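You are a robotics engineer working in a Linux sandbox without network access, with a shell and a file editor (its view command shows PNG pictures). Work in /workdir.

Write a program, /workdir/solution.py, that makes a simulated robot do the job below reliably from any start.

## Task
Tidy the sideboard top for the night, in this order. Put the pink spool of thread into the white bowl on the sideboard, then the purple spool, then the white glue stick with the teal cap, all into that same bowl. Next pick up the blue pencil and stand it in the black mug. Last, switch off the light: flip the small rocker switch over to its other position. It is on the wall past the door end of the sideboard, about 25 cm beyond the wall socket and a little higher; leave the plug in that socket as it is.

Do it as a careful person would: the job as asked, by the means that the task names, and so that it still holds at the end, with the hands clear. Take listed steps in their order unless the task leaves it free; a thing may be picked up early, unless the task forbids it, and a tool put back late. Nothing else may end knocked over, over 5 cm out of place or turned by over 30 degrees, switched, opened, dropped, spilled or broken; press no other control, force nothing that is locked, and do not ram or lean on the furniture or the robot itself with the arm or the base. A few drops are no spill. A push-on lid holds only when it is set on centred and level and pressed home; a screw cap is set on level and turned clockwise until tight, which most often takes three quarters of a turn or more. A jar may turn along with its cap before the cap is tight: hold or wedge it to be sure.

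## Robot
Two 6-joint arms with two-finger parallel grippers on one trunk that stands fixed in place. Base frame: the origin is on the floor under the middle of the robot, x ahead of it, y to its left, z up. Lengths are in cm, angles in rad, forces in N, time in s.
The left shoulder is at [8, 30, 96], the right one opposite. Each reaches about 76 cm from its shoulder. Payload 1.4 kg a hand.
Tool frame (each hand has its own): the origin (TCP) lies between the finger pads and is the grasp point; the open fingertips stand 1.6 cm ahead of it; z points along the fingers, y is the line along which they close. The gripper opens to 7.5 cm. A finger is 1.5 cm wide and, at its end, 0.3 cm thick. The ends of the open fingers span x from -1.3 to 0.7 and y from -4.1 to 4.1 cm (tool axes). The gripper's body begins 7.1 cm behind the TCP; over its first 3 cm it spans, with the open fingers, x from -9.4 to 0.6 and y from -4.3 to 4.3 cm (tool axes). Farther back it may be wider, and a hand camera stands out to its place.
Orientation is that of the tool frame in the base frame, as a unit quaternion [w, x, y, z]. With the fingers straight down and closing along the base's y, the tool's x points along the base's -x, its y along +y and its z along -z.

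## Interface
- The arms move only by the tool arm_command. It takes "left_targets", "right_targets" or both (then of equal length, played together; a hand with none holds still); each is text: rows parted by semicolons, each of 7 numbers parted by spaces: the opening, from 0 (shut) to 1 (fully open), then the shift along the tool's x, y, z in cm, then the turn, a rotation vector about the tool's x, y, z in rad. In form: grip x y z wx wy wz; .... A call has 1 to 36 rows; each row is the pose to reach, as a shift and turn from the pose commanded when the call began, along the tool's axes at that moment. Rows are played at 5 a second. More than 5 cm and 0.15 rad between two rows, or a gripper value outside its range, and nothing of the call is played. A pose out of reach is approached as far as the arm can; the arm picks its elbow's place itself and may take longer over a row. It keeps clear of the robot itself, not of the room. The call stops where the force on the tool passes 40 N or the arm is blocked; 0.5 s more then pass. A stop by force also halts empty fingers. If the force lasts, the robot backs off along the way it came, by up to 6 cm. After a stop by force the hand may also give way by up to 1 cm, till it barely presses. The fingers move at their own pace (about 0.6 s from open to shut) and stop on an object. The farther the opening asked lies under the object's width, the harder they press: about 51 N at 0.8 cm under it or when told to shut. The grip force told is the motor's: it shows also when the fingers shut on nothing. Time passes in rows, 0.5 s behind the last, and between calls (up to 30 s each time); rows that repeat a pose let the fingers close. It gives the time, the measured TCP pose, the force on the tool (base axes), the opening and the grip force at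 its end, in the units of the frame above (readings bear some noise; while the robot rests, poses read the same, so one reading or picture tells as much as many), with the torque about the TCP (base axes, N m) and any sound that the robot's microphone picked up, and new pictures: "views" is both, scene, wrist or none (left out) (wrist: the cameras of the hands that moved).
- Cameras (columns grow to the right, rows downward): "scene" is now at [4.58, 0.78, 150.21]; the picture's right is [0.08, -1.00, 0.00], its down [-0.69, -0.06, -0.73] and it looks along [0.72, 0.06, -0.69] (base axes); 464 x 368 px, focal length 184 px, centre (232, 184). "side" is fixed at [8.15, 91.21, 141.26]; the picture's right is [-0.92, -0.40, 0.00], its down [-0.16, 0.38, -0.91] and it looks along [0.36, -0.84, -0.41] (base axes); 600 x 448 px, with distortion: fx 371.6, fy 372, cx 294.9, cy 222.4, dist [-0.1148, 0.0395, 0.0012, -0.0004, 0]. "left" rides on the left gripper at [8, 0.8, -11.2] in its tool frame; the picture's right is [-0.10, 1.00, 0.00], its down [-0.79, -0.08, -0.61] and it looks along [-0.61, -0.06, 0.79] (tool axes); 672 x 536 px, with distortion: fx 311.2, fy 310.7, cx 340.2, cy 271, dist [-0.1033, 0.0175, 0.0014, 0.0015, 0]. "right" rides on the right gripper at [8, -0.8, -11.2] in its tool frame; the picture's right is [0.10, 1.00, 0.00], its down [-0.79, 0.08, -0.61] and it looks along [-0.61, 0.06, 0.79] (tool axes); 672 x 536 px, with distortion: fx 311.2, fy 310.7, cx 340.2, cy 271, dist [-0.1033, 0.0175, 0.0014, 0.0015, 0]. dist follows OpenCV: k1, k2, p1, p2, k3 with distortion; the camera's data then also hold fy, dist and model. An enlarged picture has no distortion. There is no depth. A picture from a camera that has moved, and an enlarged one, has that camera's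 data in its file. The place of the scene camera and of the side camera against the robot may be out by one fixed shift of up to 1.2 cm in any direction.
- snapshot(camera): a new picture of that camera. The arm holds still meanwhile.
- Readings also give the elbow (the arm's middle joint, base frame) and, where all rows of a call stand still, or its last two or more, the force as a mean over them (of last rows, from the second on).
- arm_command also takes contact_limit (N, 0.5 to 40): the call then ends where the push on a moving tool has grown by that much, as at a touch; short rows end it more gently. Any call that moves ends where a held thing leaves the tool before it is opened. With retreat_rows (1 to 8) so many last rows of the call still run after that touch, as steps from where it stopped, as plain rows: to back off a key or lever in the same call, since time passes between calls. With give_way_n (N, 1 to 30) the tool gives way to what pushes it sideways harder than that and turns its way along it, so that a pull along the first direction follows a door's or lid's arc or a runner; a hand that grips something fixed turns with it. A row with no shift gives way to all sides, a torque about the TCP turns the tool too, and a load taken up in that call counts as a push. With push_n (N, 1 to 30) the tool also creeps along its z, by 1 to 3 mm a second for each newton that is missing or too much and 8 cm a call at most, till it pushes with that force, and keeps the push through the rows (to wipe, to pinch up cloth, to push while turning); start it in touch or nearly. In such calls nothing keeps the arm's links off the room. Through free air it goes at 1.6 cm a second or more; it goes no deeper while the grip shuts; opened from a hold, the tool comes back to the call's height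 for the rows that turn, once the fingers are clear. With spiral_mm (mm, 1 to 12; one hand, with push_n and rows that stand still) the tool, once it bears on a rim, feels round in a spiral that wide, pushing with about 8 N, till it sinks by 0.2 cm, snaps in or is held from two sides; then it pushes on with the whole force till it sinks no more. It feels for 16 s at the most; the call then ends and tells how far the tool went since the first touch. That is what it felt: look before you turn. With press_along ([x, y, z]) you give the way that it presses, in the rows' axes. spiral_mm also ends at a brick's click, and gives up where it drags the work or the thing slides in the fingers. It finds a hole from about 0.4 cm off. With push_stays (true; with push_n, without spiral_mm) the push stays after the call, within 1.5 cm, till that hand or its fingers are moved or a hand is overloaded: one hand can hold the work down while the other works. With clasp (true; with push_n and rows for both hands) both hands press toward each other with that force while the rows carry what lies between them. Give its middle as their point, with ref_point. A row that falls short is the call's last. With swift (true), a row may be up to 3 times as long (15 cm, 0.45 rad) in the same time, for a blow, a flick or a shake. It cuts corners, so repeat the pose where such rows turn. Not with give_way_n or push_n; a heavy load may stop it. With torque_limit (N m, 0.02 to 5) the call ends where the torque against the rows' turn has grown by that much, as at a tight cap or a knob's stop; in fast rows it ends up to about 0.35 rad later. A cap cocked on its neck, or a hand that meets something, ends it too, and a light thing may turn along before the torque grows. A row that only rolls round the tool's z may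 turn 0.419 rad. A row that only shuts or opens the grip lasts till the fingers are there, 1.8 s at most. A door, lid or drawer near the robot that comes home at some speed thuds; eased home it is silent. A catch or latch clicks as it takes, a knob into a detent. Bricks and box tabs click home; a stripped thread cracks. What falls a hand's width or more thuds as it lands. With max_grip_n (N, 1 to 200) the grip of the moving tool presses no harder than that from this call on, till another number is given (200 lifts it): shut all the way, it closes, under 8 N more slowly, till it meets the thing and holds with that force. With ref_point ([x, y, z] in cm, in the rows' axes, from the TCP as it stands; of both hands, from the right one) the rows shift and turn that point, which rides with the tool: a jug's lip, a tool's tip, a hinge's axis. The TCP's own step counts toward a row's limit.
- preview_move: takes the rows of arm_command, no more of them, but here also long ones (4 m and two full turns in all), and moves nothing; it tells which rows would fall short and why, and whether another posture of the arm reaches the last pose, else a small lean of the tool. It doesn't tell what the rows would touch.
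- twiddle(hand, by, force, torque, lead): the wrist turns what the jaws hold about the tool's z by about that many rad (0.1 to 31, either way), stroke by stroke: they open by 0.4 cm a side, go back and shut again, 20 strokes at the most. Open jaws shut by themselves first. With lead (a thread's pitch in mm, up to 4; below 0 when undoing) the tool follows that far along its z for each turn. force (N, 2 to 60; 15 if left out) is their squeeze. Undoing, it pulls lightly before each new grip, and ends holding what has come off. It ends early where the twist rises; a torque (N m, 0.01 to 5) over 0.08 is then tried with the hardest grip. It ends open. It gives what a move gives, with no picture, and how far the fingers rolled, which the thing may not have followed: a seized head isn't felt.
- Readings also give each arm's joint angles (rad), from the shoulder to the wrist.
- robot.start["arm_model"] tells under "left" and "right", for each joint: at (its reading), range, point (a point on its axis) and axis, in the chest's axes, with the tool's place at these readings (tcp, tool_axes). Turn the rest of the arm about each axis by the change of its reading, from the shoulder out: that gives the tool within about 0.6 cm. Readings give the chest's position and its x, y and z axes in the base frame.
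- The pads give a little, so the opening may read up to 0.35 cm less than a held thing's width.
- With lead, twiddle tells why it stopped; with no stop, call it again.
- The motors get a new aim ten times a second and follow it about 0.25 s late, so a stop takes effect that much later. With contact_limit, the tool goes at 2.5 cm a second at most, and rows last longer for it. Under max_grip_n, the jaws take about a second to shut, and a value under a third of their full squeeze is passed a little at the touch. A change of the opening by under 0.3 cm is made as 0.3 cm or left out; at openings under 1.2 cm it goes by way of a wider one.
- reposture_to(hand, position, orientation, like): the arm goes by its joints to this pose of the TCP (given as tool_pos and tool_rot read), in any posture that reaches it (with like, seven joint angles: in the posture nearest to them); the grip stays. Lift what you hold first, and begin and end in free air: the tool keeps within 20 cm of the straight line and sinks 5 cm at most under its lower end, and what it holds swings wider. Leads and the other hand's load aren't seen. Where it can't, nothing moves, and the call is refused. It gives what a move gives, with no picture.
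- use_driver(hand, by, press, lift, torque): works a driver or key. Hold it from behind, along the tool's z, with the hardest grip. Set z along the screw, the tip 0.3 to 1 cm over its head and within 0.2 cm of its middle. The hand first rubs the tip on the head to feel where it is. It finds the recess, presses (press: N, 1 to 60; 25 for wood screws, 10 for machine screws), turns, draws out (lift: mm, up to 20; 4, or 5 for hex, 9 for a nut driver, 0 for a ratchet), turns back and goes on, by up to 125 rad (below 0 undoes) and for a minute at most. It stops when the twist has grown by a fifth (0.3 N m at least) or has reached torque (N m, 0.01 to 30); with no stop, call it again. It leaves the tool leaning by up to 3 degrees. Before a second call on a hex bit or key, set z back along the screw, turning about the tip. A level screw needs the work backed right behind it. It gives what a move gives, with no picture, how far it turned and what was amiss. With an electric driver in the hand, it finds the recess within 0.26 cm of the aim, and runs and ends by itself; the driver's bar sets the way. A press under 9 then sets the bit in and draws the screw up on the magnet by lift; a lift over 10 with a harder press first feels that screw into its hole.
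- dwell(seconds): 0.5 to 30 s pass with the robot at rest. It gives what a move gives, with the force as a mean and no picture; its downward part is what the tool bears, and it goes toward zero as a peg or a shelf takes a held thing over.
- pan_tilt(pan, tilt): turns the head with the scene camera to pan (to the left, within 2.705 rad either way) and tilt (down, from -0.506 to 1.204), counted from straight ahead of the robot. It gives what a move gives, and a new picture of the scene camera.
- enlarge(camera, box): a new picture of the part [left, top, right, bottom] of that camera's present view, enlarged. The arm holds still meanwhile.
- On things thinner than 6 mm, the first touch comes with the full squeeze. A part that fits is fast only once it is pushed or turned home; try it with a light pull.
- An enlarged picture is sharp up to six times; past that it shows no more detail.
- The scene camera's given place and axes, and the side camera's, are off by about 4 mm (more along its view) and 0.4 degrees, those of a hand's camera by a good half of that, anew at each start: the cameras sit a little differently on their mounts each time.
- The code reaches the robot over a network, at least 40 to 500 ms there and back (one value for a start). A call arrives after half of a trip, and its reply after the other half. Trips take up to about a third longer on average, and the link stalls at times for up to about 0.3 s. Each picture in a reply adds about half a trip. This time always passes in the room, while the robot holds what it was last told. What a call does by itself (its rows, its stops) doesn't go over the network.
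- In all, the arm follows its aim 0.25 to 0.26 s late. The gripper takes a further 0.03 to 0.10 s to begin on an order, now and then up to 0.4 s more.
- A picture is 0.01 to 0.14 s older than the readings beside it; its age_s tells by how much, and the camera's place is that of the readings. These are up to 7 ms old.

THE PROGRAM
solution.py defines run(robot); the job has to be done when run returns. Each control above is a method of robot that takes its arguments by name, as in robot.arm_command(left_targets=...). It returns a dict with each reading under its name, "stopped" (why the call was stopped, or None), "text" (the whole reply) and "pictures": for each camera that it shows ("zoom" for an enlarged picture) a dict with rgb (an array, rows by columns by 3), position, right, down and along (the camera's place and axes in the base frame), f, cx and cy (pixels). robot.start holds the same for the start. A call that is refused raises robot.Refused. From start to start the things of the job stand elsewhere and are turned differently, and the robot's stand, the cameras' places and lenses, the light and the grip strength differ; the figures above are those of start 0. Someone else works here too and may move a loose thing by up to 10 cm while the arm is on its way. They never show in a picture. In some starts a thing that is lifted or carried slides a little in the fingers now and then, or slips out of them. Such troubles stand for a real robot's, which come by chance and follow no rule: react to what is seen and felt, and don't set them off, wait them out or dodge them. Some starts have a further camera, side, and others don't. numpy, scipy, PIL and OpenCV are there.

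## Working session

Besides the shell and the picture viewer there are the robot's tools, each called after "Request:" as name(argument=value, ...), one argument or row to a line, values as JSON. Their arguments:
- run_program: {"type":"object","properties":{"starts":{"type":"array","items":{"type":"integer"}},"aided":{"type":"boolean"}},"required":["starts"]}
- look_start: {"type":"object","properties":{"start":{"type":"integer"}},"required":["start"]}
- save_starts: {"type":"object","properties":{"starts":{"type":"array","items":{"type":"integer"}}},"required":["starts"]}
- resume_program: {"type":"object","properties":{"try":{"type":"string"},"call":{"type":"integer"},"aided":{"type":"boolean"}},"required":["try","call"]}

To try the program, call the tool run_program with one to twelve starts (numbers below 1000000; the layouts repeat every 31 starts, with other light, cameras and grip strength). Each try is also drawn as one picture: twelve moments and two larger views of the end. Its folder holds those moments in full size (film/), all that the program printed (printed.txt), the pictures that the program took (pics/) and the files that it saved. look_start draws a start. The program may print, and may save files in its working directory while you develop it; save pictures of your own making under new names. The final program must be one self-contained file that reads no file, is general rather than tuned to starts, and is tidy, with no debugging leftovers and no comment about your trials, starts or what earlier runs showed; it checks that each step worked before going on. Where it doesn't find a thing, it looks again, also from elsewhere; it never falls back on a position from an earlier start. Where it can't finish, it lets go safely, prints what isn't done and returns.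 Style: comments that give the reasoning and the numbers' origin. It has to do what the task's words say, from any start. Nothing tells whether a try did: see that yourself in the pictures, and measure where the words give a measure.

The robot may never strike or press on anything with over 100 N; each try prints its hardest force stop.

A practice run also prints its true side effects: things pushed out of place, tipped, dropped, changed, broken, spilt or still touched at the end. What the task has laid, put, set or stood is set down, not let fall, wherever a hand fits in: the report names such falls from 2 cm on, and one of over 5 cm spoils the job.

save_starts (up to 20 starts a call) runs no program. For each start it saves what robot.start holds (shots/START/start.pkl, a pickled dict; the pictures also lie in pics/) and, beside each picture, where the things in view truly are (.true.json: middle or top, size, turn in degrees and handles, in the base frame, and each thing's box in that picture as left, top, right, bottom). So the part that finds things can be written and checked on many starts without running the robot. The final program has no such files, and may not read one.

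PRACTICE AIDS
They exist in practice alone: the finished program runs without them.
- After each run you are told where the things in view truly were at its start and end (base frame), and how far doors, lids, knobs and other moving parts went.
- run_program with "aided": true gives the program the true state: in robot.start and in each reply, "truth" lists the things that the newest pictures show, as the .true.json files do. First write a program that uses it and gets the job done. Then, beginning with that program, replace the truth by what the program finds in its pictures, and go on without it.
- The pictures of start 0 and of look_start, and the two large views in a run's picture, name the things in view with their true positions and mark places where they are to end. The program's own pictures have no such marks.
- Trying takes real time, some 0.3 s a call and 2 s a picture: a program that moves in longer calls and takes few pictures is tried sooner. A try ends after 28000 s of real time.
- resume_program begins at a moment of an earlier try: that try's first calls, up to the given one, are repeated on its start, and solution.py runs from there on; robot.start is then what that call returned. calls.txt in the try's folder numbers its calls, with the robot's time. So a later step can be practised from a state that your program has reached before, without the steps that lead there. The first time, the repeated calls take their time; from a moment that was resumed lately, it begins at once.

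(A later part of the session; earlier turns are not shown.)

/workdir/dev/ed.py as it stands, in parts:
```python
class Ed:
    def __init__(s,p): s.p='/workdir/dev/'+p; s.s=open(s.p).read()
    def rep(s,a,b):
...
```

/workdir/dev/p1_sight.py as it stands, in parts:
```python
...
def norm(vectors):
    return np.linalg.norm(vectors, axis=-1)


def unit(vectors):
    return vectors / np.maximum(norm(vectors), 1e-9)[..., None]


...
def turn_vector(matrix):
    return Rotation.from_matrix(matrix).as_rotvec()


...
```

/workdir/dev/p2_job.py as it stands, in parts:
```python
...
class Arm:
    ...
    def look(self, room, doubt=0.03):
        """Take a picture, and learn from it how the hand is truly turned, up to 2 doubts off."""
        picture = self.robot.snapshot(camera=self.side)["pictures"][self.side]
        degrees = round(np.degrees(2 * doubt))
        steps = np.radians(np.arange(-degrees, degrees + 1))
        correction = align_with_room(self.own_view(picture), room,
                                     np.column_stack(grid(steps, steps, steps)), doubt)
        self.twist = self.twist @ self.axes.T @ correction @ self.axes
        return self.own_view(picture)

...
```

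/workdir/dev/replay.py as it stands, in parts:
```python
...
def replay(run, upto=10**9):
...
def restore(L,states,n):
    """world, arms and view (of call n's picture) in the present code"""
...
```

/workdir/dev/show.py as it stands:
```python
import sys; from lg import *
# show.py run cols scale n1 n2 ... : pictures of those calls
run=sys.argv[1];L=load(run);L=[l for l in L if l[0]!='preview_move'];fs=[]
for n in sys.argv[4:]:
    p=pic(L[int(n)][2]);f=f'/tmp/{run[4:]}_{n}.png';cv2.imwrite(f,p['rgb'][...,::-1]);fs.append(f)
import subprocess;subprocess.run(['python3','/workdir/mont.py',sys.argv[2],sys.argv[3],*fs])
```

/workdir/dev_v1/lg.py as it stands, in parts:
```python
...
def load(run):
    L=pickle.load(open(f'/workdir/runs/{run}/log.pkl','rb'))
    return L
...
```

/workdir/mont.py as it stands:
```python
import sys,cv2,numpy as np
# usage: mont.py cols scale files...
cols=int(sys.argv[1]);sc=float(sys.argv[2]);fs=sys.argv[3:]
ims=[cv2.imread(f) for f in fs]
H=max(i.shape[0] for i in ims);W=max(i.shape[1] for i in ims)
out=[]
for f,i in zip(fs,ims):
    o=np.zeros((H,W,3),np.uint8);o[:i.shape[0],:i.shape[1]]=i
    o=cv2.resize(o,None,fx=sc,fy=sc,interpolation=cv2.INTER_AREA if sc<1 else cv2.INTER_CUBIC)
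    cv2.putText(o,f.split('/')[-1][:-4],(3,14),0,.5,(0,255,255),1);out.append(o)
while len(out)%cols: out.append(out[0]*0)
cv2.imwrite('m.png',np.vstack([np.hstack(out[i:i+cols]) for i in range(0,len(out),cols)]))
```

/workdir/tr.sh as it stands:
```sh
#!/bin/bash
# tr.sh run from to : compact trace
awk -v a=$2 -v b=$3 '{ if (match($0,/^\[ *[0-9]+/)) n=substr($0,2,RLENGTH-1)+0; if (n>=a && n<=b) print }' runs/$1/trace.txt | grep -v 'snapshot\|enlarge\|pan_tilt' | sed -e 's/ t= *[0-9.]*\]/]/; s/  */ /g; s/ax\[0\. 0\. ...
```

Request:
run_program(
  starts=[1,2,7,8,9,10],
  aided=true,
)

```text
start 1: the program ran to its end; ended at 234 s after 167 calls; force stops 0; side effects: none; picture: runs/009_start1/film.png
truly, at the start (base frame, cm): thread spool middle [49.1, 2.5, 82.1], turned 62.0 degrees; finished blue flower bowl middle [42.8, 15.8, 83.0], turned 3.0 degrees; thread spool middle [43.8, 4.8, 82.1], turned -26.0 degrees; glue stick middle [33.2, 2.7, 84.8], turned 89.0 degrees; pencil middle [32.5, 25.9, 80.4], turned 86.0 degrees; mug middle [41.8, 41.4, 84.7], turned 177.0 degrees; light switch rocker middle [68.4, -30.0, 119.3], turned to 7.0 degrees (shut -7.0, open 7.0); iron heat dial middle [58.8, 14.5, 88.5], turned to 0.0 degrees (shut 0.0, open 270.0); iron middle [58.8, 16.0, 88.2], turned -90.0 degrees; silicone iron rest middle [58.8, 16.0, 80.3], turned -90.0 degrees; iron cord middle [60.8, -7.7, 73.8]; ink pad middle [57.8, 64.0, 80.8], turned -90.0 degrees; iron plug middle [68.8, -6.0, 104.0], turned -90.0 degrees; top sideboard drawer middle [42.2, 62.0, 63.0], slid to 0.0 (shut 0.0, open 30.8)
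truly, at the end (base frame, cm): thread spool middle [40.8, 15.9, 82.6], turned 42.0 degrees; finished blue flower bowl middle [42.8, 15.8, 83.0], turned 3.0 degrees; thread spool middle [43.8, 17.5, 82.6], turned 90.0 degrees; glue stick middle [44.1, 13.8, 85.3], turned 109.0 degrees; pencil middle [45.4, 42.0, 87.9], turned 14.0 degrees; mug middle [41.8, 41.4, 84.7], turned 177.0 degrees; light switch rocker middle [68.4, -30.0, 119.3], turned to -7.0 degrees (shut -7.0, open 7.0); stained plywood gift tag middle [37.8, 84.0, 80.1], turned -81.0 degrees; ink pad middle [57.8, 64.0, 80.8], turned -90.0 degrees
truly, parts that move: light switch rocker turns from -7 (shut) to 7 (open) degrees: 7 at the start, -7 to 7 on the way, -7 at the end; iron heat dial turns from 0 (shut) to 270 (open) degrees: 0 at the start, 0 to 0 on the way, 0 at the end; top sideboard drawer slides from 0 (shut) to 308 (open) mm: 0 at the start, 0 to 0 on the way, 0 at the end; right sideboard door turns from 0 (shut) to 108 (open) degrees: 0 at the start, 0 to 0 on the way, 0 at the end
All done.

start 2: the program ran to its end; ended at 230 s after 162 calls; force stops 1, the hardest at 42 N; side effects: none; picture: runs/009_start2/film.png
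truly, at the start (base frame, cm): thread spool middle [56.3, -13.0, 82.1], turned -148.0 degrees; finished blue flower bowl middle [54.0, 5.0, 83.0], turned 90.0 degrees; thread spool middle [40.0, -3.9, 82.1], turned 145.0 degrees; glue stick middle [42.0, -13.9, 84.8], turned 132.0 degrees; pencil middle [41.8, 26.0, 80.4], turned -119.0 degrees; mug middle [57.1, 31.1, 84.7], turned 123.0 degrees; light switch rocker middle [78.4, -40.0, 119.3], turned to 7.0 degrees (shut -7.0, open 7.0); gift card middle [47.8, 57.0, 80.2], its own corners [[44.5, 63.6, 80.0], [43.6, 50.9, 80.0], [51.1, 50.4, 80.0], [52.0, 63.1, 80.0]], 100% lying open; top sideboard drawer middle [52.2, 52.0, 63.0], slid to 0.0 (shut 0.0, open 30.8); ink pad middle [67.8, 54.0, 80.8], turned -90.0 degrees; iron cord middle [70.8, -17.7, 73.8]; silicone iron rest middle [68.8, 6.0, 80.3], turned -90.0 degrees; iron heat dial middle [68.8, 4.5, 88.5], turned to 0.0 degrees (shut 0.0, open 270.0); iron middle [68.8, 6.0, 88.2], turned -90.0 degrees; iron plug middle [78.8, -16.0, 104.0], turned -90.0 degrees
truly, at the end (base frame, cm): thread spool middle [55.0, 7.9, 82.6], turned -121.0 degrees; finished blue flower bowl middle [54.0, 5.0, 83.0], turned 90.0 degrees; thread spool middle [55.2, 3.4, 82.6], turned 120.0 degrees; glue stick middle [52.3, 4.8, 85.3], turned 154.0 degrees; pencil middle [59.9, 29.3, 87.8], turned -180.0 degrees; mug middle [57.1, 31.1, 84.7], turned 123.0 degrees; light switch rocker middle [78.4, -40.0, 119.3], turned to -7.0 degrees (shut -7.0, open 7.0); gift card middle [47.8, 57.0, 80.2], its own corners [[44.5, 63.6, 80.0], [43.6, 50.9, 80.0], [51.1, 50.4, 80.0], [52.0, 63.1, 80.0]], 100% lying open
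truly, parts that move: light switch rocker turns from -7 (shut) to 7 (open) degrees: 7 at the start, -7 to 7 on the way, -7 at the end; top sideboard drawer slides from 0 (shut) to 308 (open) mm: 0 at the start, 0 to 0 on the way, 0 at the end; iron heat dial turns from 0 (shut) to 270 (open) degrees: 0 at the start, 0 to 0 on the way, 0 at the end; right sideboard door turns from 0 (shut) to 108 (open) degrees: 0 at the start, 0 to 0 on the way, 0 at the end
Setback with the switch: the right arm stopped: stopped in row 11 (right hand): the arm was blocked; the commanded pose is now the measured one
All done.

start 7: the program ran to its end; ended at 292 s after 161 calls; force stops 0; side effects: none; picture: runs/009_start7/film.png
truly, at the start (base frame, cm): thread spool middle [35.6, -14.6, 82.1], turned -24.0 degrees; finished blue flower bowl middle [44.0, 5.0, 83.0], turned 90.0 degrees; thread spool middle [33.5, -5.6, 82.1], turned 103.0 degrees; glue stick middle [29.5, 8.5, 84.8], turned -68.0 degrees; pencil middle [34.3, 26.7, 80.4], turned -75.0 degrees; mug middle [49.8, 30.3, 84.7], turned -78.0 degrees; light switch rocker middle [68.4, -40.0, 119.3], turned to 7.0 degrees (shut -7.0, open 7.0); gift card middle [37.8, 57.0, 80.2], its own corners [[34.5, 63.6, 80.0], [33.6, 50.9, 80.0], [41.1, 50.4, 80.0], [42.0, 63.1, 80.0]], 100% lying open; iron cord middle [60.8, -17.7, 73.8]; ink pad middle [57.8, 54.0, 80.8], turned -90.0 degrees; silicone iron rest middle [58.8, 6.0, 80.3], turned -90.0 degrees; iron heat dial middle [58.8, 4.5, 88.5], turned to 0.0 degrees (shut 0.0, open 270.0); iron middle [58.8, 6.0, 88.2], turned -90.0 degrees; top sideboard drawer middle [42.2, 52.0, 63.0], slid to 0.0 (shut 0.0, open 30.8); iron plug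 middle [68.8, -16.0, 104.0], turned -90.0 degrees; craft stamp middle [59.8, 66.0, 83.9], turned -90.0 degrees
truly, at the end (base frame, cm): thread spool middle [44.6, 7.0, 81.9], turned 16.0 degrees; finished blue flower bowl middle [44.0, 5.0, 83.0], turned 90.0 degrees; thread spool middle [45.7, 3.1, 82.6], turned 101.0 degrees; glue stick middle [41.9, 5.1, 85.3], turned -59.0 degrees; pencil middle [51.3, 32.1, 87.8], turned -1.0 degrees; mug middle [49.8, 30.3, 84.7], turned -78.0 degrees; light switch rocker middle [68.4, -40.0, 119.3], turned to -7.0 degrees (shut -7.0, open 7.0); gift card middle [37.8, 57.0, 80.2], its own corners [[34.5, 63.6, 80.0], [33.6, 50.9, 80.0], [41.1, 50.4, 80.0], [42.0, 63.1, 80.0]], 100% lying open; ink pad middle [57.8, 54.0, 80.8], turned -90.0 degrees; iron plug middle [68.8, -16.0, 104.0], turned -90.0 degrees; craft stamp middle [59.8, 66.0, 83.9], turned -90.0 degrees; iron cord middle [60.8, -17.7, 73.8]
truly, parts that move: light switch rocker turns from -7 (shut) to 7 (open) degrees: 7 at the start, -7 to 7 on the way, -7 at the end; iron heat dial turns from 0 (shut) to 270 (open) degrees: 0 at the start, 0 to 0 on the way, 0 at the end; top sideboard drawer slides from 0 (shut) to 308 (open) mm: 0 at the start, 0 to 0 on the way, 0 at the end; right sideboard door turns from 0 (shut) to 108 (open) degrees: 0 at the start, 0 to 0 on the way, 0 at the end
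All done.

start 8: the program ran to its end; ended at 251 s after 156 calls; force stops 0; side effects: none; picture: runs/009_start8/film.png
truly, at the start (base frame, cm): thread spool middle [48.6, -1.3, 82.1], turned 69.0 degrees; finished blue flower bowl middle [43.8, 12.5, 83.0], turned -89.0 degrees; thread spool middle [43.3, -0.5, 82.1], turned 140.0 degrees; glue stick middle [29.8, 16.4, 84.8], turned -158.0 degrees; pencil middle [37.7, 38.0, 80.4], turned -81.0 degrees; mug middle [49.8, 44.4, 84.7], turned 110.0 degrees; light switch rocker middle [68.4, -30.0, 119.3], turned to 7.0 degrees (shut -7.0, open 7.0); iron heat dial middle [58.8, 14.5, 88.5], turned to 0.0 degrees (shut 0.0, open 270.0); iron middle [58.8, 16.0, 88.2], turned -90.0 degrees; silicone iron rest middle [58.8, 16.0, 80.3], turned -90.0 degrees; iron cord middle [60.8, -7.7, 73.8]; gift card middle [37.8, 67.0, 80.2], its own corners [[34.5, 73.6, 80.0], [33.6, 60.9, 80.0], [41.1, 60.4, 80.0], [42.0, 73.1, 80.0]], 100% lying open; ink pad middle [57.8, 64.0, 80.8], turned -90.0 degrees; iron plug middle [68.8, -6.0, 104.0], turned -90.0 degrees; top sideboard drawer middle [42.2, 62.0, 63.0], slid to 0.0 (shut 0.0, open 30.8)
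truly, at the end (base frame, cm): thread spool middle [41.8, 11.4, 82.6], turned 88.0 degrees; finished blue flower bowl middle [43.8, 12.5, 83.0], turned -89.0 degrees; thread spool middle [43.7, 15.2, 82.6], turned 96.0 degrees; glue stick middle [46.1, 12.5, 85.3], turned -154.0 degrees; pencil middle [52.3, 42.8, 87.8], turned -166.0 degrees; mug middle [49.8, 44.4, 84.7], turned 110.0 degrees; light switch rocker middle [68.4, -30.0, 119.3], turned to -7.0 degrees (shut -7.0, open 7.0); gift card middle [37.8, 67.0, 80.2], its own corners [[34.5, 73.6, 80.0], [33.6, 60.9, 80.0], [41.1, 60.4, 80.0], [42.0, 73.1, 80.0]], 100% lying open; ink pad middle [57.8, 64.0, 80.8], turned -90.0 degrees
truly, parts that move: light switch rocker turns from -7 (shut) to 7 (open) degrees: 7 at the start, -7 to 7 on the way, -7 at the end; iron heat dial turns from 0 (shut) to 270 (open) degrees: 0 at the start, 0 to 0 on the way, 0 at the end; top sideboard drawer slides from 0 (shut) to 308 (open) mm: 0 at the start, 0 to 0 on the way, 0 at the end; right sideboard door turns from 0 (shut) to 108 (open) degrees: 0 at the start, 0 to 0 on the way, 0 at the end
All done.

start 9: the program ran to its end; ended at 188 s after 139 calls; force stops 0; side effects: none; picture: runs/009_start9/film.png
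truly, at the start (base frame, cm): thread spool middle [42.5, 0.2, 82.1], turned 175.0 degrees; finished blue flower bowl middle [53.8, 12.0, 83.0], turned -91.0 degrees; thread spool middle [53.5, -2.0, 82.1], turned -62.0 degrees; glue stick middle [44.9, -4.9, 84.8], turned 122.0 degrees; pencil middle [44.0, 28.5, 80.4], turned 15.0 degrees; mug middle [56.3, 42.1, 84.7], turned 168.0 degrees; light switch rocker middle [78.4, -30.0, 119.3], turned to 7.0 degrees (shut -7.0, open 7.0); iron heat dial middle [68.8, 14.5, 88.5], turned to 0.0 degrees (shut 0.0, open 270.0); iron middle [68.8, 16.0, 88.2], turned -90.0 degrees; silicone iron rest middle [68.8, 16.0, 80.3], turned -90.0 degrees; gift card middle [47.8, 67.0, 80.2], its own corners [[44.5, 73.6, 80.0], [43.6, 60.9, 80.0], [51.1, 60.4, 80.0], [52.0, 73.1, 80.0]], 100% lying open; iron cord middle [70.8, -7.7, 73.8]; top sideboard drawer middle [52.2, 62.0, 63.0], slid to 0.0 (shut 0.0, open 30.8); ink pad middle [67.8, 64.0, 80.8], turned -90.0 degrees
truly, at the end (base frame, cm): thread spool middle [48.3, 21.2, 82.6], turned -155.0 degrees; finished blue flower bowl middle [49.9, 19.9, 83.0], turned -91.0 degrees; thread spool middle [51.6, 21.0, 82.6], turned -3.0 degrees; glue stick middle [49.9, 17.7, 85.3], turned 150.0 degrees; pencil middle [44.0, 28.5, 80.4], turned 15.0 degrees; mug middle [56.3, 42.1, 84.7], turned 168.0 degrees; light switch rocker middle [78.4, -30.0, 119.3], turned to -7.0 degrees (shut -7.0, open 7.0); gift card middle [47.8, 67.0, 80.2], its own corners [[44.5, 73.6, 80.0], [43.6, 60.9, 80.0], [51.1, 60.4, 80.0], [52.0, 73.1, 80.0]], 100% lying open
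truly, parts that move: light switch rocker turns from -7 (shut) to 7 (open) degrees: 7 at the start, -7 to 7 on the way, -7 at the end; iron heat dial turns from 0 (shut) to 270 (open) degrees: 0 at the start, 0 to 0 on the way, 0 at the end; top sideboard drawer slides from 0 (shut) to 308 (open) mm: 0 at the start, 0 to 0 on the way, 0 at the end; right sideboard door turns from 0 (shut) to 108 (open) degrees: 0 at the start, 0 to 0 on the way, 0 at the end
Setback with the pencil: there is no free way to grasp the pencil
Setback with the pencil: there is no free way to grasp the pencil
Setback with the pencil: there is no free way to grasp the pencil
Setback with the pencil: there is no free way to grasp the pencil
Setback with the pencil: there is no free way to grasp the pencil
Setback with the pencil: there is no free way to grasp the pencil
Not done: pencil

start 10: the program ran to its end; ended at 247 s after 157 calls; force stops 0; side effects: none; picture: runs/009_start10/film.png
truly, at the start (base frame, cm): thread spool middle [51.3, -7.4, 82.1], turned -120.0 degrees; finished blue flower bowl middle [54.0, 5.0, 83.0], turned 90.0 degrees; thread spool middle [40.9, -10.9, 82.1], turned -171.0 degrees; glue stick middle [41.3, -2.9, 84.8], turned 158.0 degrees; pencil middle [41.6, 10.6, 80.4], turned -104.0 degrees; mug middle [50.9, 35.4, 84.7], turned 166.0 degrees; light switch rocker middle [78.4, -40.0, 119.3], turned to 7.0 degrees (shut -7.0, open 7.0); gift card middle [47.8, 57.0, 80.2], its own corners [[44.5, 63.6, 80.0], [43.6, 50.9, 80.0], [51.1, 50.4, 80.0], [52.0, 63.1, 80.0]], 100% lying open; iron cord middle [70.8, -17.7, 73.8]; top sideboard drawer middle [52.2, 52.0, 63.0], slid to 0.0 (shut 0.0, open 30.8); ink pad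 middle [67.8, 54.0, 80.8], turned -90.0 degrees; iron heat dial middle [68.8, 4.5, 88.5], turned to 0.0 degrees (shut 0.0, open 270.0); silicone iron rest middle [68.8, 6.0, 80.3], turned -90.0 degrees; iron middle [68.8, 6.0, 88.2], turned -90.0 degrees; iron plug middle [78.8, -16.0, 104.0], turned -90.0 degrees
truly, at the end (base frame, cm): thread spool middle [54.9, 8.2, 82.6], turned -105.0 degrees; finished blue flower bowl middle [54.2, 5.2, 83.0], turned 89.0 degrees; thread spool middle [55.6, 3.0, 82.6], turned 126.0 degrees; glue stick middle [52.6, 5.1, 85.3], turned 173.0 degrees; pencil middle [54.5, 35.5, 87.9], turned 5.0 degrees; mug middle [50.9, 35.4, 84.7], turned 166.0 degrees; light switch rocker middle [78.4, -40.0, 119.3], turned to -7.0 degrees (shut -7.0, open 7.0); gift card middle [47.8, 57.0, 80.2], its own corners [[44.5, 63.6, 80.0], [43.6, 50.9, 80.0], [51.1, 50.4, 80.0], [52.0, 63.1, 80.0]], 100% lying open
truly, parts that move: light switch rocker turns from -7 (shut) to 7 (open) degrees: 7 at the start, -7 to 7 on the way, -7 at the end; top sideboard drawer slides from 0 (shut) to 308 (open) mm: 0 at the start, 0 to 0 on the way, 0 at the end; iron heat dial turns from 0 (shut) to 270 (open) degrees: 0 at the start, 0 to 0 on the way, 0 at the end; right sideboard door turns from 0 (shut) to 108 (open) degrees: 0 at the start, 0 to 0 on the way, 0 at the end
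All done.
```

```bash
cd /workdir; for s in 1 2 7 8 9 10; do echo "--- $s"; grep 'MOVED\|SETBACK\|feel ended' runs/009_start$s/trace.txt | sed 's/ t= *[0-9.]*\]/]/; s/(0\..s)//' | cut -c1-140 | awk '/feel ended/{printf "%s ", $(NF-1); next}{print ""; printf "%s ", $0}' ; echo; done
```

```text
--- 1
0.13 
[ 44] MOVED purple spool [43.8, 4.8, 82.1] [43.0, -2.4, 82.1] z [80.0, 84.3] [80.0, 84.3] tilt 0 0.55 -0.14 -0.24 
[115] MOVED pencil [32.5, 25.9, 80.4] [34.2, 25.9, 80.4] z [80.0, 80.8] [79.8, 80.9] tilt 36 -0.85 
[142] MOVED pencil [45.5, 42.1, 89.1] [45.4, 42.0, 87.9] z [80.6, 97.5] [80.6, 95.1] tilt 56 0.18 
--- 2
0.01 -0.04 
[ 71] MOVED purple spool [55.5, 3.4, 82.6] [55.2, 3.4, 82.6] z [80.5, 84.8] [80.5, 84.8] tilt 0 0.11 0.00 
[117] MOVED pencil [41.8, 26.0, 80.4] [42.4, 25.6, 80.4] z [80.0, 80.8] [79.9, 81.0] tilt 24 0.18 
[136] MOVED pencil [60.6, 29.4, 89.1] [59.9, 29.3, 87.8] z [80.6, 97.6] [80.5, 95.0] tilt 58 1.66 
[158] SETBACK press_rocker the right arm stopped: stopped in row 11 (right hand): the arm was blocked; the commanded pose is now the measure 
--- 7
0.02 
[ 45] MOVED pink spool [41.9, 5.2, 82.6] [44.9, 5.3, 82.6] z [80.5, 84.8] [80.5, 84.8] tilt 0 
[ 61] MOVED pink spool [44.9, 5.3, 82.6] [44.6, 7.0, 81.9] z [80.5, 84.8] [80.4, 83.4] tilt 90 0.11 
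[ 81] MOVED glue stick [29.5, 8.5, 84.8] [29.7, 8.8, 84.9] z [80.0, 89.7] [80.0, 89.7] tilt 0 -0.07 0.03 
[118] MOVED pencil [34.3, 26.7, 80.4] [34.7, 26.8, 80.4] z [80.0, 80.8] [80.0, 80.8] tilt 2 -0.86 
[136] MOVED pencil [51.2, 32.5, 89.1] [51.3, 32.1, 87.8] z [80.6, 97.5] [80.6, 95.0] tilt 54 0.34 
--- 8
0.10 0.42 0.22 0.01 -0.60 
[131] MOVED pencil [53.0, 43.3, 89.1] [52.3, 42.8, 87.8] z [80.6, 97.6] [80.5, 95.0] tilt 58 -0.03 
--- 9

[ 15] MOVED bowl [53.8, 12.0, 83.0] [49.8, 19.9, 83.0] z [80.0, 86.1] [80.0, 86.1] tilt 0 0.06 0.15 0.19 
[102] SETBACK pick there is no free way to grasp the pencil 
[105] SETBACK pick there is no free way to grasp the pencil 
[108] SETBACK pick there is no free way to grasp the pencil 
[111] SETBACK pick there is no free way to grasp the pencil 
[114] SETBACK pick there is no free way to grasp the pencil 
[117] SETBACK pick there is no free way to grasp the pencil -0.11 
--- 10

[ 36] MOVED bowl [54.0, 5.0, 83.0] [54.2, 5.2, 83.0] z [80.0, 86.1] [80.0, 86.1] tilt 0 -0.10 
[ 55] MOVED purple spool [40.9, -10.9, 82.1] [40.9, -10.6, 82.2] z [80.0, 84.3] [80.0, 84.3] tilt 1 0.34 
[ 72] MOVED purple spool [55.9, 3.0, 82.6] [55.6, 3.0, 82.6] z [80.5, 84.8] [80.5, 84.8] tilt 0 0.13 -1.01 -0.60 
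[133] MOVED pencil [53.9, 35.4, 89.1] [54.5, 35.5, 87.9] z [80.7, 97.6] [80.6, 95.2] tilt 58 -0.03 
```

```bash
cd /workdir; ./tr.sh 009_start2 144 160 | grep -v '^ ' | cut -c1-150; ./tr.sh 009_start10 26 37 | grep -v '^ '| cut -c1-150;  ./tr.sh 009_start10 142 154 | grep -v '^ '| cut -c1-150; python3 - <<'EOF'
import sys; sys.path.insert(0,'dev')
from lg import *
L=load('009_start2')
for n in range(150,160): print(n,L[n][2]['right_joint angles'],L[n][2].get('heard'))
print(L[0][2]['arm_model']['right']['range'])
EOF
```

```text
[144] switch: [ 78.16 -40.41 120.27] ax[1. 0. 0.] s0.85 err[-0.24 -0.41 0.97] 
[144] switch: [ 78.16 -40.41 120.27] ax[1. 0. 0.] s0.85 err[-0.24 -0.41 0.97] lean=0.6639758104780767 
[144] press
[144] travel right [ 64.53 -40.34 116.12] yt(-5, 120)
[145] r rows=17 pos=[ 63.87 -40.85 116.73] F=[ 1. -1. 1.] open=0.0 
[146] r rows=3 pos=[ 64.4 -40.2 115.63] F=[-2. -1. 1.] open=0.0 
[147] look twist=[-0.98 -4.55 1.58] yt(-4, 118) 
[148] switch: [ 81.78 -40.7 118.22] ax[1. 0. 0.] s0.98 err[ 3.38 -0.7 -1.08] (1.0s)
[149] r rows=9 pos=[ 70.09 -40.32 119.31] F=[-8. 0. -2.] open=0.0 
[150] look twist=[-1.02 -4.43 1.9 ] yt(-4, 121) 
[151] switch: [ 78.24 -40.48 120.51] ax[1. 0. 0.] s0.87 err[-0.16 -0.48 1.21] 
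[152] r rows=4 pos=[ 72.09 -40.43 121.02] F=[-12. 1. -2.] open=0.0 
[153] r rows=4 pos=[ 73.99 -40.19 121.1 ] F=[-16. 2. -3.] open=0.0 
[154] r rows=3 pos=[ 74.31 -40.25 121.05] F=[-10. 1. -2.] open=0.0 
[154] feel line=[ 75.53 -40.3 121.12]
[155] r rows=3 pos=[ 75.02 -40.29 121.05] F=[-16. 1. -2.] open=0.0 
[156] r rows=3 pos=[ 75.63 -40.3 121.6 ] F=[ 7. -1. 3.] open=0.0 
[157] r rows=3 pos=[ 77.2 -41.15 116.98] F=[11. -2. -0.] open=0.0 STOP row 3 : the force on the tool passed its limit at 42 N (the readings are from a
[157] feel ended 1.66 past 
[158] r rows=11 pos=[ 64.91 -39.47 120.51] F=[-6. 1. -2.] open=0.0 STOP row 11 : the arm was blocked 
[158] SETBACK press_rocker the right arm stopped: row 11 : the arm was blocked; the commanded pose is now the measured one
[159] r rows=17 pos=[ 33.22 -40.43 104.29] F=[ 2. -0. -0.] open=0.0 
[ 26] look twist=[ 0.61 -1.9 2.45] yt(55, 41) 
[ 26] measure bowl: [54.23 5.45 83.22] s0.91 err[0.23 0.45 0.22] 
[ 26] register bowl moved=False offset=[0.4 0.67 0.73] 
[ 26] travel right [55.74 7.46 91.78] yt(56, 50)
[ 27] r rows=7 pos=[55.62 7.32 91.83] F=[-7. -5. -1.] open=2.57 IH[ 0. 0.3 -1. ] z[88.5, 92.9] 
[ 28] look twist=[ 0.6 -3.84 5.46] yt(54, 51) 
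[ 28] measure bowl: [54.75 6.9 83.05] s0.88 err[0.75 1.9 0.05] 
[ 28] register bowl moved=False offset=[ 0.4 -0.53 0.73] 
[ 28] leave right [55.74 7.46 83.72] yt(56, 50) $0.86 
[ 29] r rows=3 pos=[55.64 7.74 91.43] F=[-9. -7. -2.] open=2.57 IH[-0. 0.4 -1. ] z[88.1, 92.5] 
[ 30] r rows=5 pos=[55.88 7.71 90.3 ] F=[-2. -1. 1.] open=2.57 IH[-0.1 0.3 -0.9] z[87.0, 91.4] 
[ 31] r rows=7 pos=[55.68 7.36 87.04] F=[6. 5. 1.] open=2.57 IH[-0. 0.4 -0.9] z[83.6, 88.1] 
[ 32] r rows=5 pos=[55.7 7.44 85.29] F=[-0. -0. 2.] open=2.57 IH[-0. 0.5 -0.9] z[81.9, 86.4] 
[ 32] feel line=[55.74 7.46 83.72]
[ 33] r rows=3 pos=[55.86 7.55 84.75] F=[1. 0. 1.] open=2.57 IH[-0. 0.4 -0.9] z[81.4, 85.9] 
[ 34] r rows=3 pos=[55.76 7.48 84.03] F=[0. 1. 1.] open=2.57 IH[-0. 0.4 -0.9] z[80.7, 85.1] 
[ 35] r rows=3 pos=[55.93 7.55 83.82] F=[0. 0. 4.] open=2.57 IH[-0.1 0.4 -0.9] z[80.5, 85.0] 
[ 36] MOVED bowl [54.0, 5.0, 83.0] [54.2, 5.2, 83.0] z [80.0, 86.1] [80.0, 86.1] tilt 0
[ 36] r rows=3 pos=[56.15 7.71 83.77] F=[-4. -3. 5.] open=2.57 IH[-0.1 0.4 -0.9] z[80.5, 84.9] 
[ 37] r rows=3 pos=[56.14 7.79 83.82] F=[-1. -1. -0.] open=2.57 IH[-0.1 0.4 -1. ] z[80.5, 84.9] 
[ 37] feel ended -0.10 past 
[142] r rows=17 pos=[ 64.07 -39.28 116.81] F=[-1. -0. 2.] open=0.0 
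[143] r rows=3 pos=[ 64.45 -38.82 116.15] F=[-7. -1. -0.] open=0.0 
[144] look twist=[-0.52 -2.17 3.11] yt(-5, 113) 
[145] switch: [ 81. -40.16 119.02] ax[1. 0. 0.] s0.98 err[ 2.6 -0.16 -0.28] (1.1s)
[146] r rows=8 pos=[ 69.63 -38.43 118.87] F=[-6. 0. -1.] open=0.0 
[147] look twist=[-0.68 -2.03 3.18] yt(-4, 115) 
[148] switch: [ 78.06 -38.9 120.51] ax[1. 0. 0.] s0.96 err[-0.34 1.1 1.21] 
[149] r rows=5 pos=[ 72.07 -38.77 121.29] F=[-9. 1. -2.] open=0.0 
[150] r rows=4 pos=[ 73.98 -38.85 121.47] F=[-15. 1. -3.] open=0.0 
[150] feel line=[ 75.45 -38.73 121.35]
[151] r rows=3 pos=[ 74.77 -38.71 121.43] F=[-10. 1. -2.] open=0.0 
[152] r rows=3 pos=[ 75.42 -38.73 121.42] F=[-10. 0. -2.] open=0.0 heard: click
[152] feel ended -0.03 past 
[153] r rows=9 pos=[ 66.2 -38.65 120.07] F=[10. -1. 1.] open=0.0 
[154] r rows=17 pos=[ 33.57 -39.3 103.24] F=[ 5. -0. 3.] open=0.0 Traceback (most recent call last):
  File "<stdin>", line 4, in <module>
KeyError: 'right_joint angles'
```

```bash
cd /workdir; python3 - <<'EOF'
import sys; sys.path.insert(0,'dev')
from lg import *
L=load('009_start2')
for n in range(152,160): print(n,L[n][2]['right_joint angles'],L[n][2].get('heard'),L[n][2]['right_tool_pos'],L[n][1]['right_targets'].split(';')[-1])
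print(L[157][2]['text'][:700])
print(L[0][2]['arm_model']['right']['range'])
L=load('009_start10')
for n in range(149,154): print(n,L[n][2]['right_joint angles'],L[n][2].get('heard'),L[n][2]['right_tool_pos'])
EOF
python3 dev/show.py 009_start10 2 0.8 26 28
```

```text
152 [-0.155, 0.85, 0.0, 1.037, -0.766, 1.518, 0.007] None [75.78, -40.04, 118.07] 0.0000 -0.9432 0.1213 2.7196 0.0060 0.0133 -0.0041
153 [-0.143, 0.956, 0.0, 0.838, -0.672, 1.541, -0.005] None [77.68, -39.8, 118.15] 0.0000 0.7425 0.3228 1.7747 0.0068 0.0042 -0.0082
154 [-0.143, 0.976, 0.0, 0.794, -0.639, 1.539, -0.005] None [78.0, -39.86, 118.1] 0.0000 0.1381 -0.0770 0.3285 -0.0046 0.0014 -0.0011
155 [-0.141, 1.031, 0.0, 0.686, -0.585, 1.541, -0.005] None [78.71, -39.9, 118.1] 0.0000 0.2658 0.0545 0.6468 0.0000 0.0000 0.0000
156 [-0.141, 1.1, 0.0, 0.541, -0.515, 1.539, -0.005] None [79.32, -39.91, 118.65] 0.0000 0.2626 0.0748 0.6455 0.0000 0.0000 0.0000
157 [-0.148, 1.227, 0.0, 0.398, -0.415, 1.545, -0.009] click [80.89, -40.76, 114.03] 0.0000 0.5150 0.0860 0.5246 0.0000 0.0000 0.0000
158 [-0.155, 0.506, 0.0, 1.55, -0.859, 1.525, -0.003] None [68.6, -39.08, 117.56] 0.0000 -8.0046 -0.7354 -9.4480 -0.0000 -0.0000 -0.0000
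159 [-0.304, 0.005, 0.0, 1.695, 1.042, 1.58, -0.037] None [36.91, -40.04, 101.34] 0.0000 3.7960 -4.3071 -36.1231 0.1691 1.5702 0.0629
t: 221.9
left_tool_pos: [24.75, 55.17, 104.98]
left_tool_rot: [0.226, -0.347, 0.907, 0.073]
left_wrist_force: [0.5, -0.3, 0.1]
left_torque: [0.0, -0.02, -0.02]
left_opening: 3.06
left_finger_force: 0.0
left_joint angles: [-0.972, -0.073, 0.0, 1.641, 1.114, 1.438, -0.209]
left_elbow: [5.98, 30.12, 122.31]
right_tool_pos: [80.89, -40.76, 114.03]
right_tool_rot: [0.821, 0.028, 0.567, -0.057]
right_wrist_force: [10.6, -1.7, -0.4]
right_torque: [0.04, 0.15, -0.05]
right_opening: 0.0
right_finger_force: 0.0
right_joint angles: [-0.148, 1.227, 0.0, 0.398, -0.415, 1.545, -0.009]
right_elbow: [32.59, -34.0, 104.91]
right joints allow a turn about the tool's z of: [0.698, -1.047]
chest position: [-0.0
[[-2.58309, 3.01942], [-1.53589, 2.05949], [0.0, 0.0], [0.03491, 3.05433], [-1.53589, 1.53589], [0.03491, 3.10669], [-2.05949, 2.05949]]
149 [-0.152, 0.759, 0.0, 1.098, -0.688, 1.513, -0.026] None [74.54, -39.6, 119.33]
150 [-0.145, 0.866, 0.0, 0.908, -0.609, 1.527, -0.026] None [76.45, -39.68, 119.51]
151 [-0.14, 0.915, 0.0, 0.819, -0.569, 1.539, -0.028] None [77.24, -39.54, 119.47]
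152 [-0.138, 0.962, 0.0, 0.735, -0.531, 1.541, -0.028] click [77.89, -39.56, 119.46]
153 [-0.161, 0.51, 0.0, 1.531, -0.852, 1.525, -0.026] None [68.67, -39.48, 118.11]
```

View /workdir/m.png

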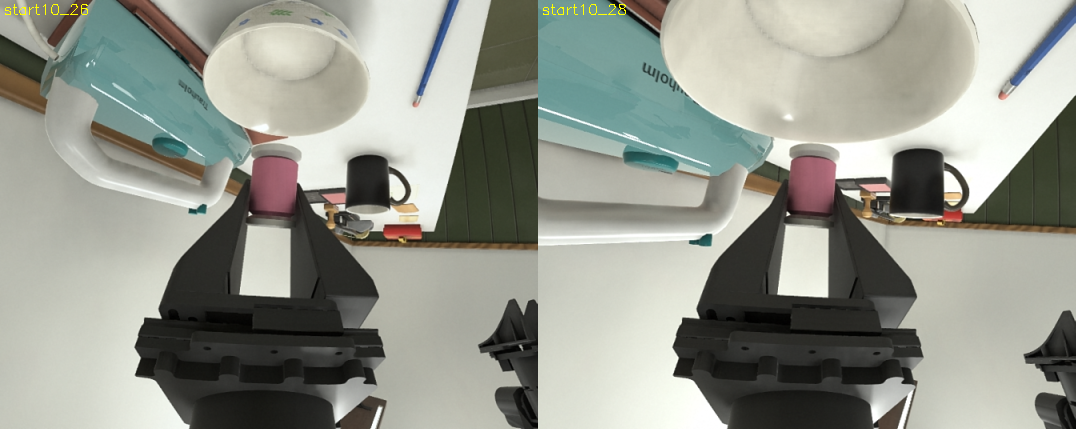

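```bash
cd /workdir; (python3 dev/replay.py 009_start1 009_start2 009_start7 & python3 dev/replay.py 009_start8 009_start9 009_start10; wait)
cat > /tmp/q.py <<'EOF'
import sys; sys.path.insert(0,'/workdir/dev')
from replay import *; from sol import *
def edges(view):
    grey = (255 * (cv2.cvtColor(view.rgb, cv2.COLOR_RGB2GRAY) / 255) ** 0.6).astype(np.uint8)
    ends = cv2.createLineSegmentDetector(quant=1.0).detect(grey)[0].reshape(-1, 2, 2).astype(float)
    length = norm(ends[:, 1] - ends[:, 0])
    column, row = np.clip(ends.mean(1), 0, np.array(grey.shape[::-1]) - 1).astype(int).T
    keep = (length > 22) & (cv2.dilate(view.blind, np.ones((9, 9)))[row, column] == 0)
    rays, length = view.rays(ends[keep]), length[keep]
    return unit(np.cross(rays[:, 0], rays[:, 1])),length
out=[]
for run in sys.argv[1:]:
  L,S=replay(run);last={}
  for n,(name,k,r) in enumerate(L):
    if name!='snapshot': continue
    w,arms,view=restore(L,S,n);a=arms[k['camera']];N,l=edges(view)
    miss=np.abs(N@w.room).min(1);inl=(l*np.exp(-.5*(miss/np.hypot(.6/l,.008))**2)).sum()
    if a.side in last:
        tw,q=last[a.side];out.append((run[4:],n,np.degrees(norm(turn_vector(tw.T@a.twist))),norm(a.joints-q),inl,l.sum()))
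    last[a.side]=a.twist,a.joints
A=np.array([o[2:] for o in out])
for lo,hi in((0,.15),(.15,.4),(.4,.8),(.8,1.5),(1.5,9)):
    m=(A[:,1]>=lo)&(A[:,1]<hi);print(lo,hi,m.sum(),np.percentile(A[m,0],[50,75,90,100]))
print(np.percentile(A[:,2],[0,5,10,25,50]))
for o in out:
    if o[2]>1.0+1.2*min(o[3],1.5) or o[4]<500: print(o[0],o[1],np.array(o[2:]))
EOF
python3 /tmp/q.py 008_start{3,4} 009_start{1,2,7,8,9,10}
```

```text
Traceback (most recent call last):
  File "/tmp/q.py", line 23, in <module>
    m=(A[:,1]>=lo)&(A[:,1]<hi);print(lo,hi,m.sum(),np.percentile(A[m,0],[50,75,90,100]))
                                                   ~~~~~~~~~~~~~^^^^^^^^^^^^^^^^^^^^^^^
IndexError: index -1 is out of bounds for axis 0 with size 0
```

```bash
cd /workdir; sed -i 's/((0,.15),(.15,.4),/((0,.3),(.3,.5),/; s/(.4,.8),/(.5,.8),/' /tmp/q.py; python3 /tmp/q.py 008_start{3,4} 009_start{1,2,7,8,9,10} 2>&1 | tail -40
```

```text
0 0.3 37 [0.23 0.4  0.48 0.94]
0.3 0.5 15 [0.32 0.45 2.39 3.58]
0.5 0.8 31 [0.54 0.87 1.32 1.39]
0.8 1.5 48 [1.08 1.98 3.24 5.09]
1.5 9 21 [1.52 3.09 3.99 8.2 ]
[ 510.87 2435.01 2701.   3096.32 3711.04]
start3 78 [   3.18    1.46 2906.39 6791.15]
start4 91 [   1.98    0.81 3330.27 6156.78]
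start2 28 [   3.17    0.39 1966.27 6093.02]
start2 147 [   3.39    2.02 4390.42 5439.46]
start8 56 [   3.39    1.34 4166.62 7452.59]
start8 75 [   3.99    1.98 3616.23 5466.35]
start8 103 [   3.31    1.61 3940.21 6136.15]
start8 116 [   3.49    1.33 3946.79 6754.65]
start10 28 [   3.58    0.37 2438.54 6262.94]
start10 48 [   4.47    1.39 5802.65 8276.7 ]
start10 58 [   8.2     2.15 3643.   7812.97]
start10 79 [   3.67    1.02 4081.91 8746.74]
start10 107 [   5.09    1.17 3356.23 6102.  ]
start10 119 [   5.39    1.86 4121.19 7216.45]
start10 144 [   3.09    1.96 4549.85 5484.46]
```

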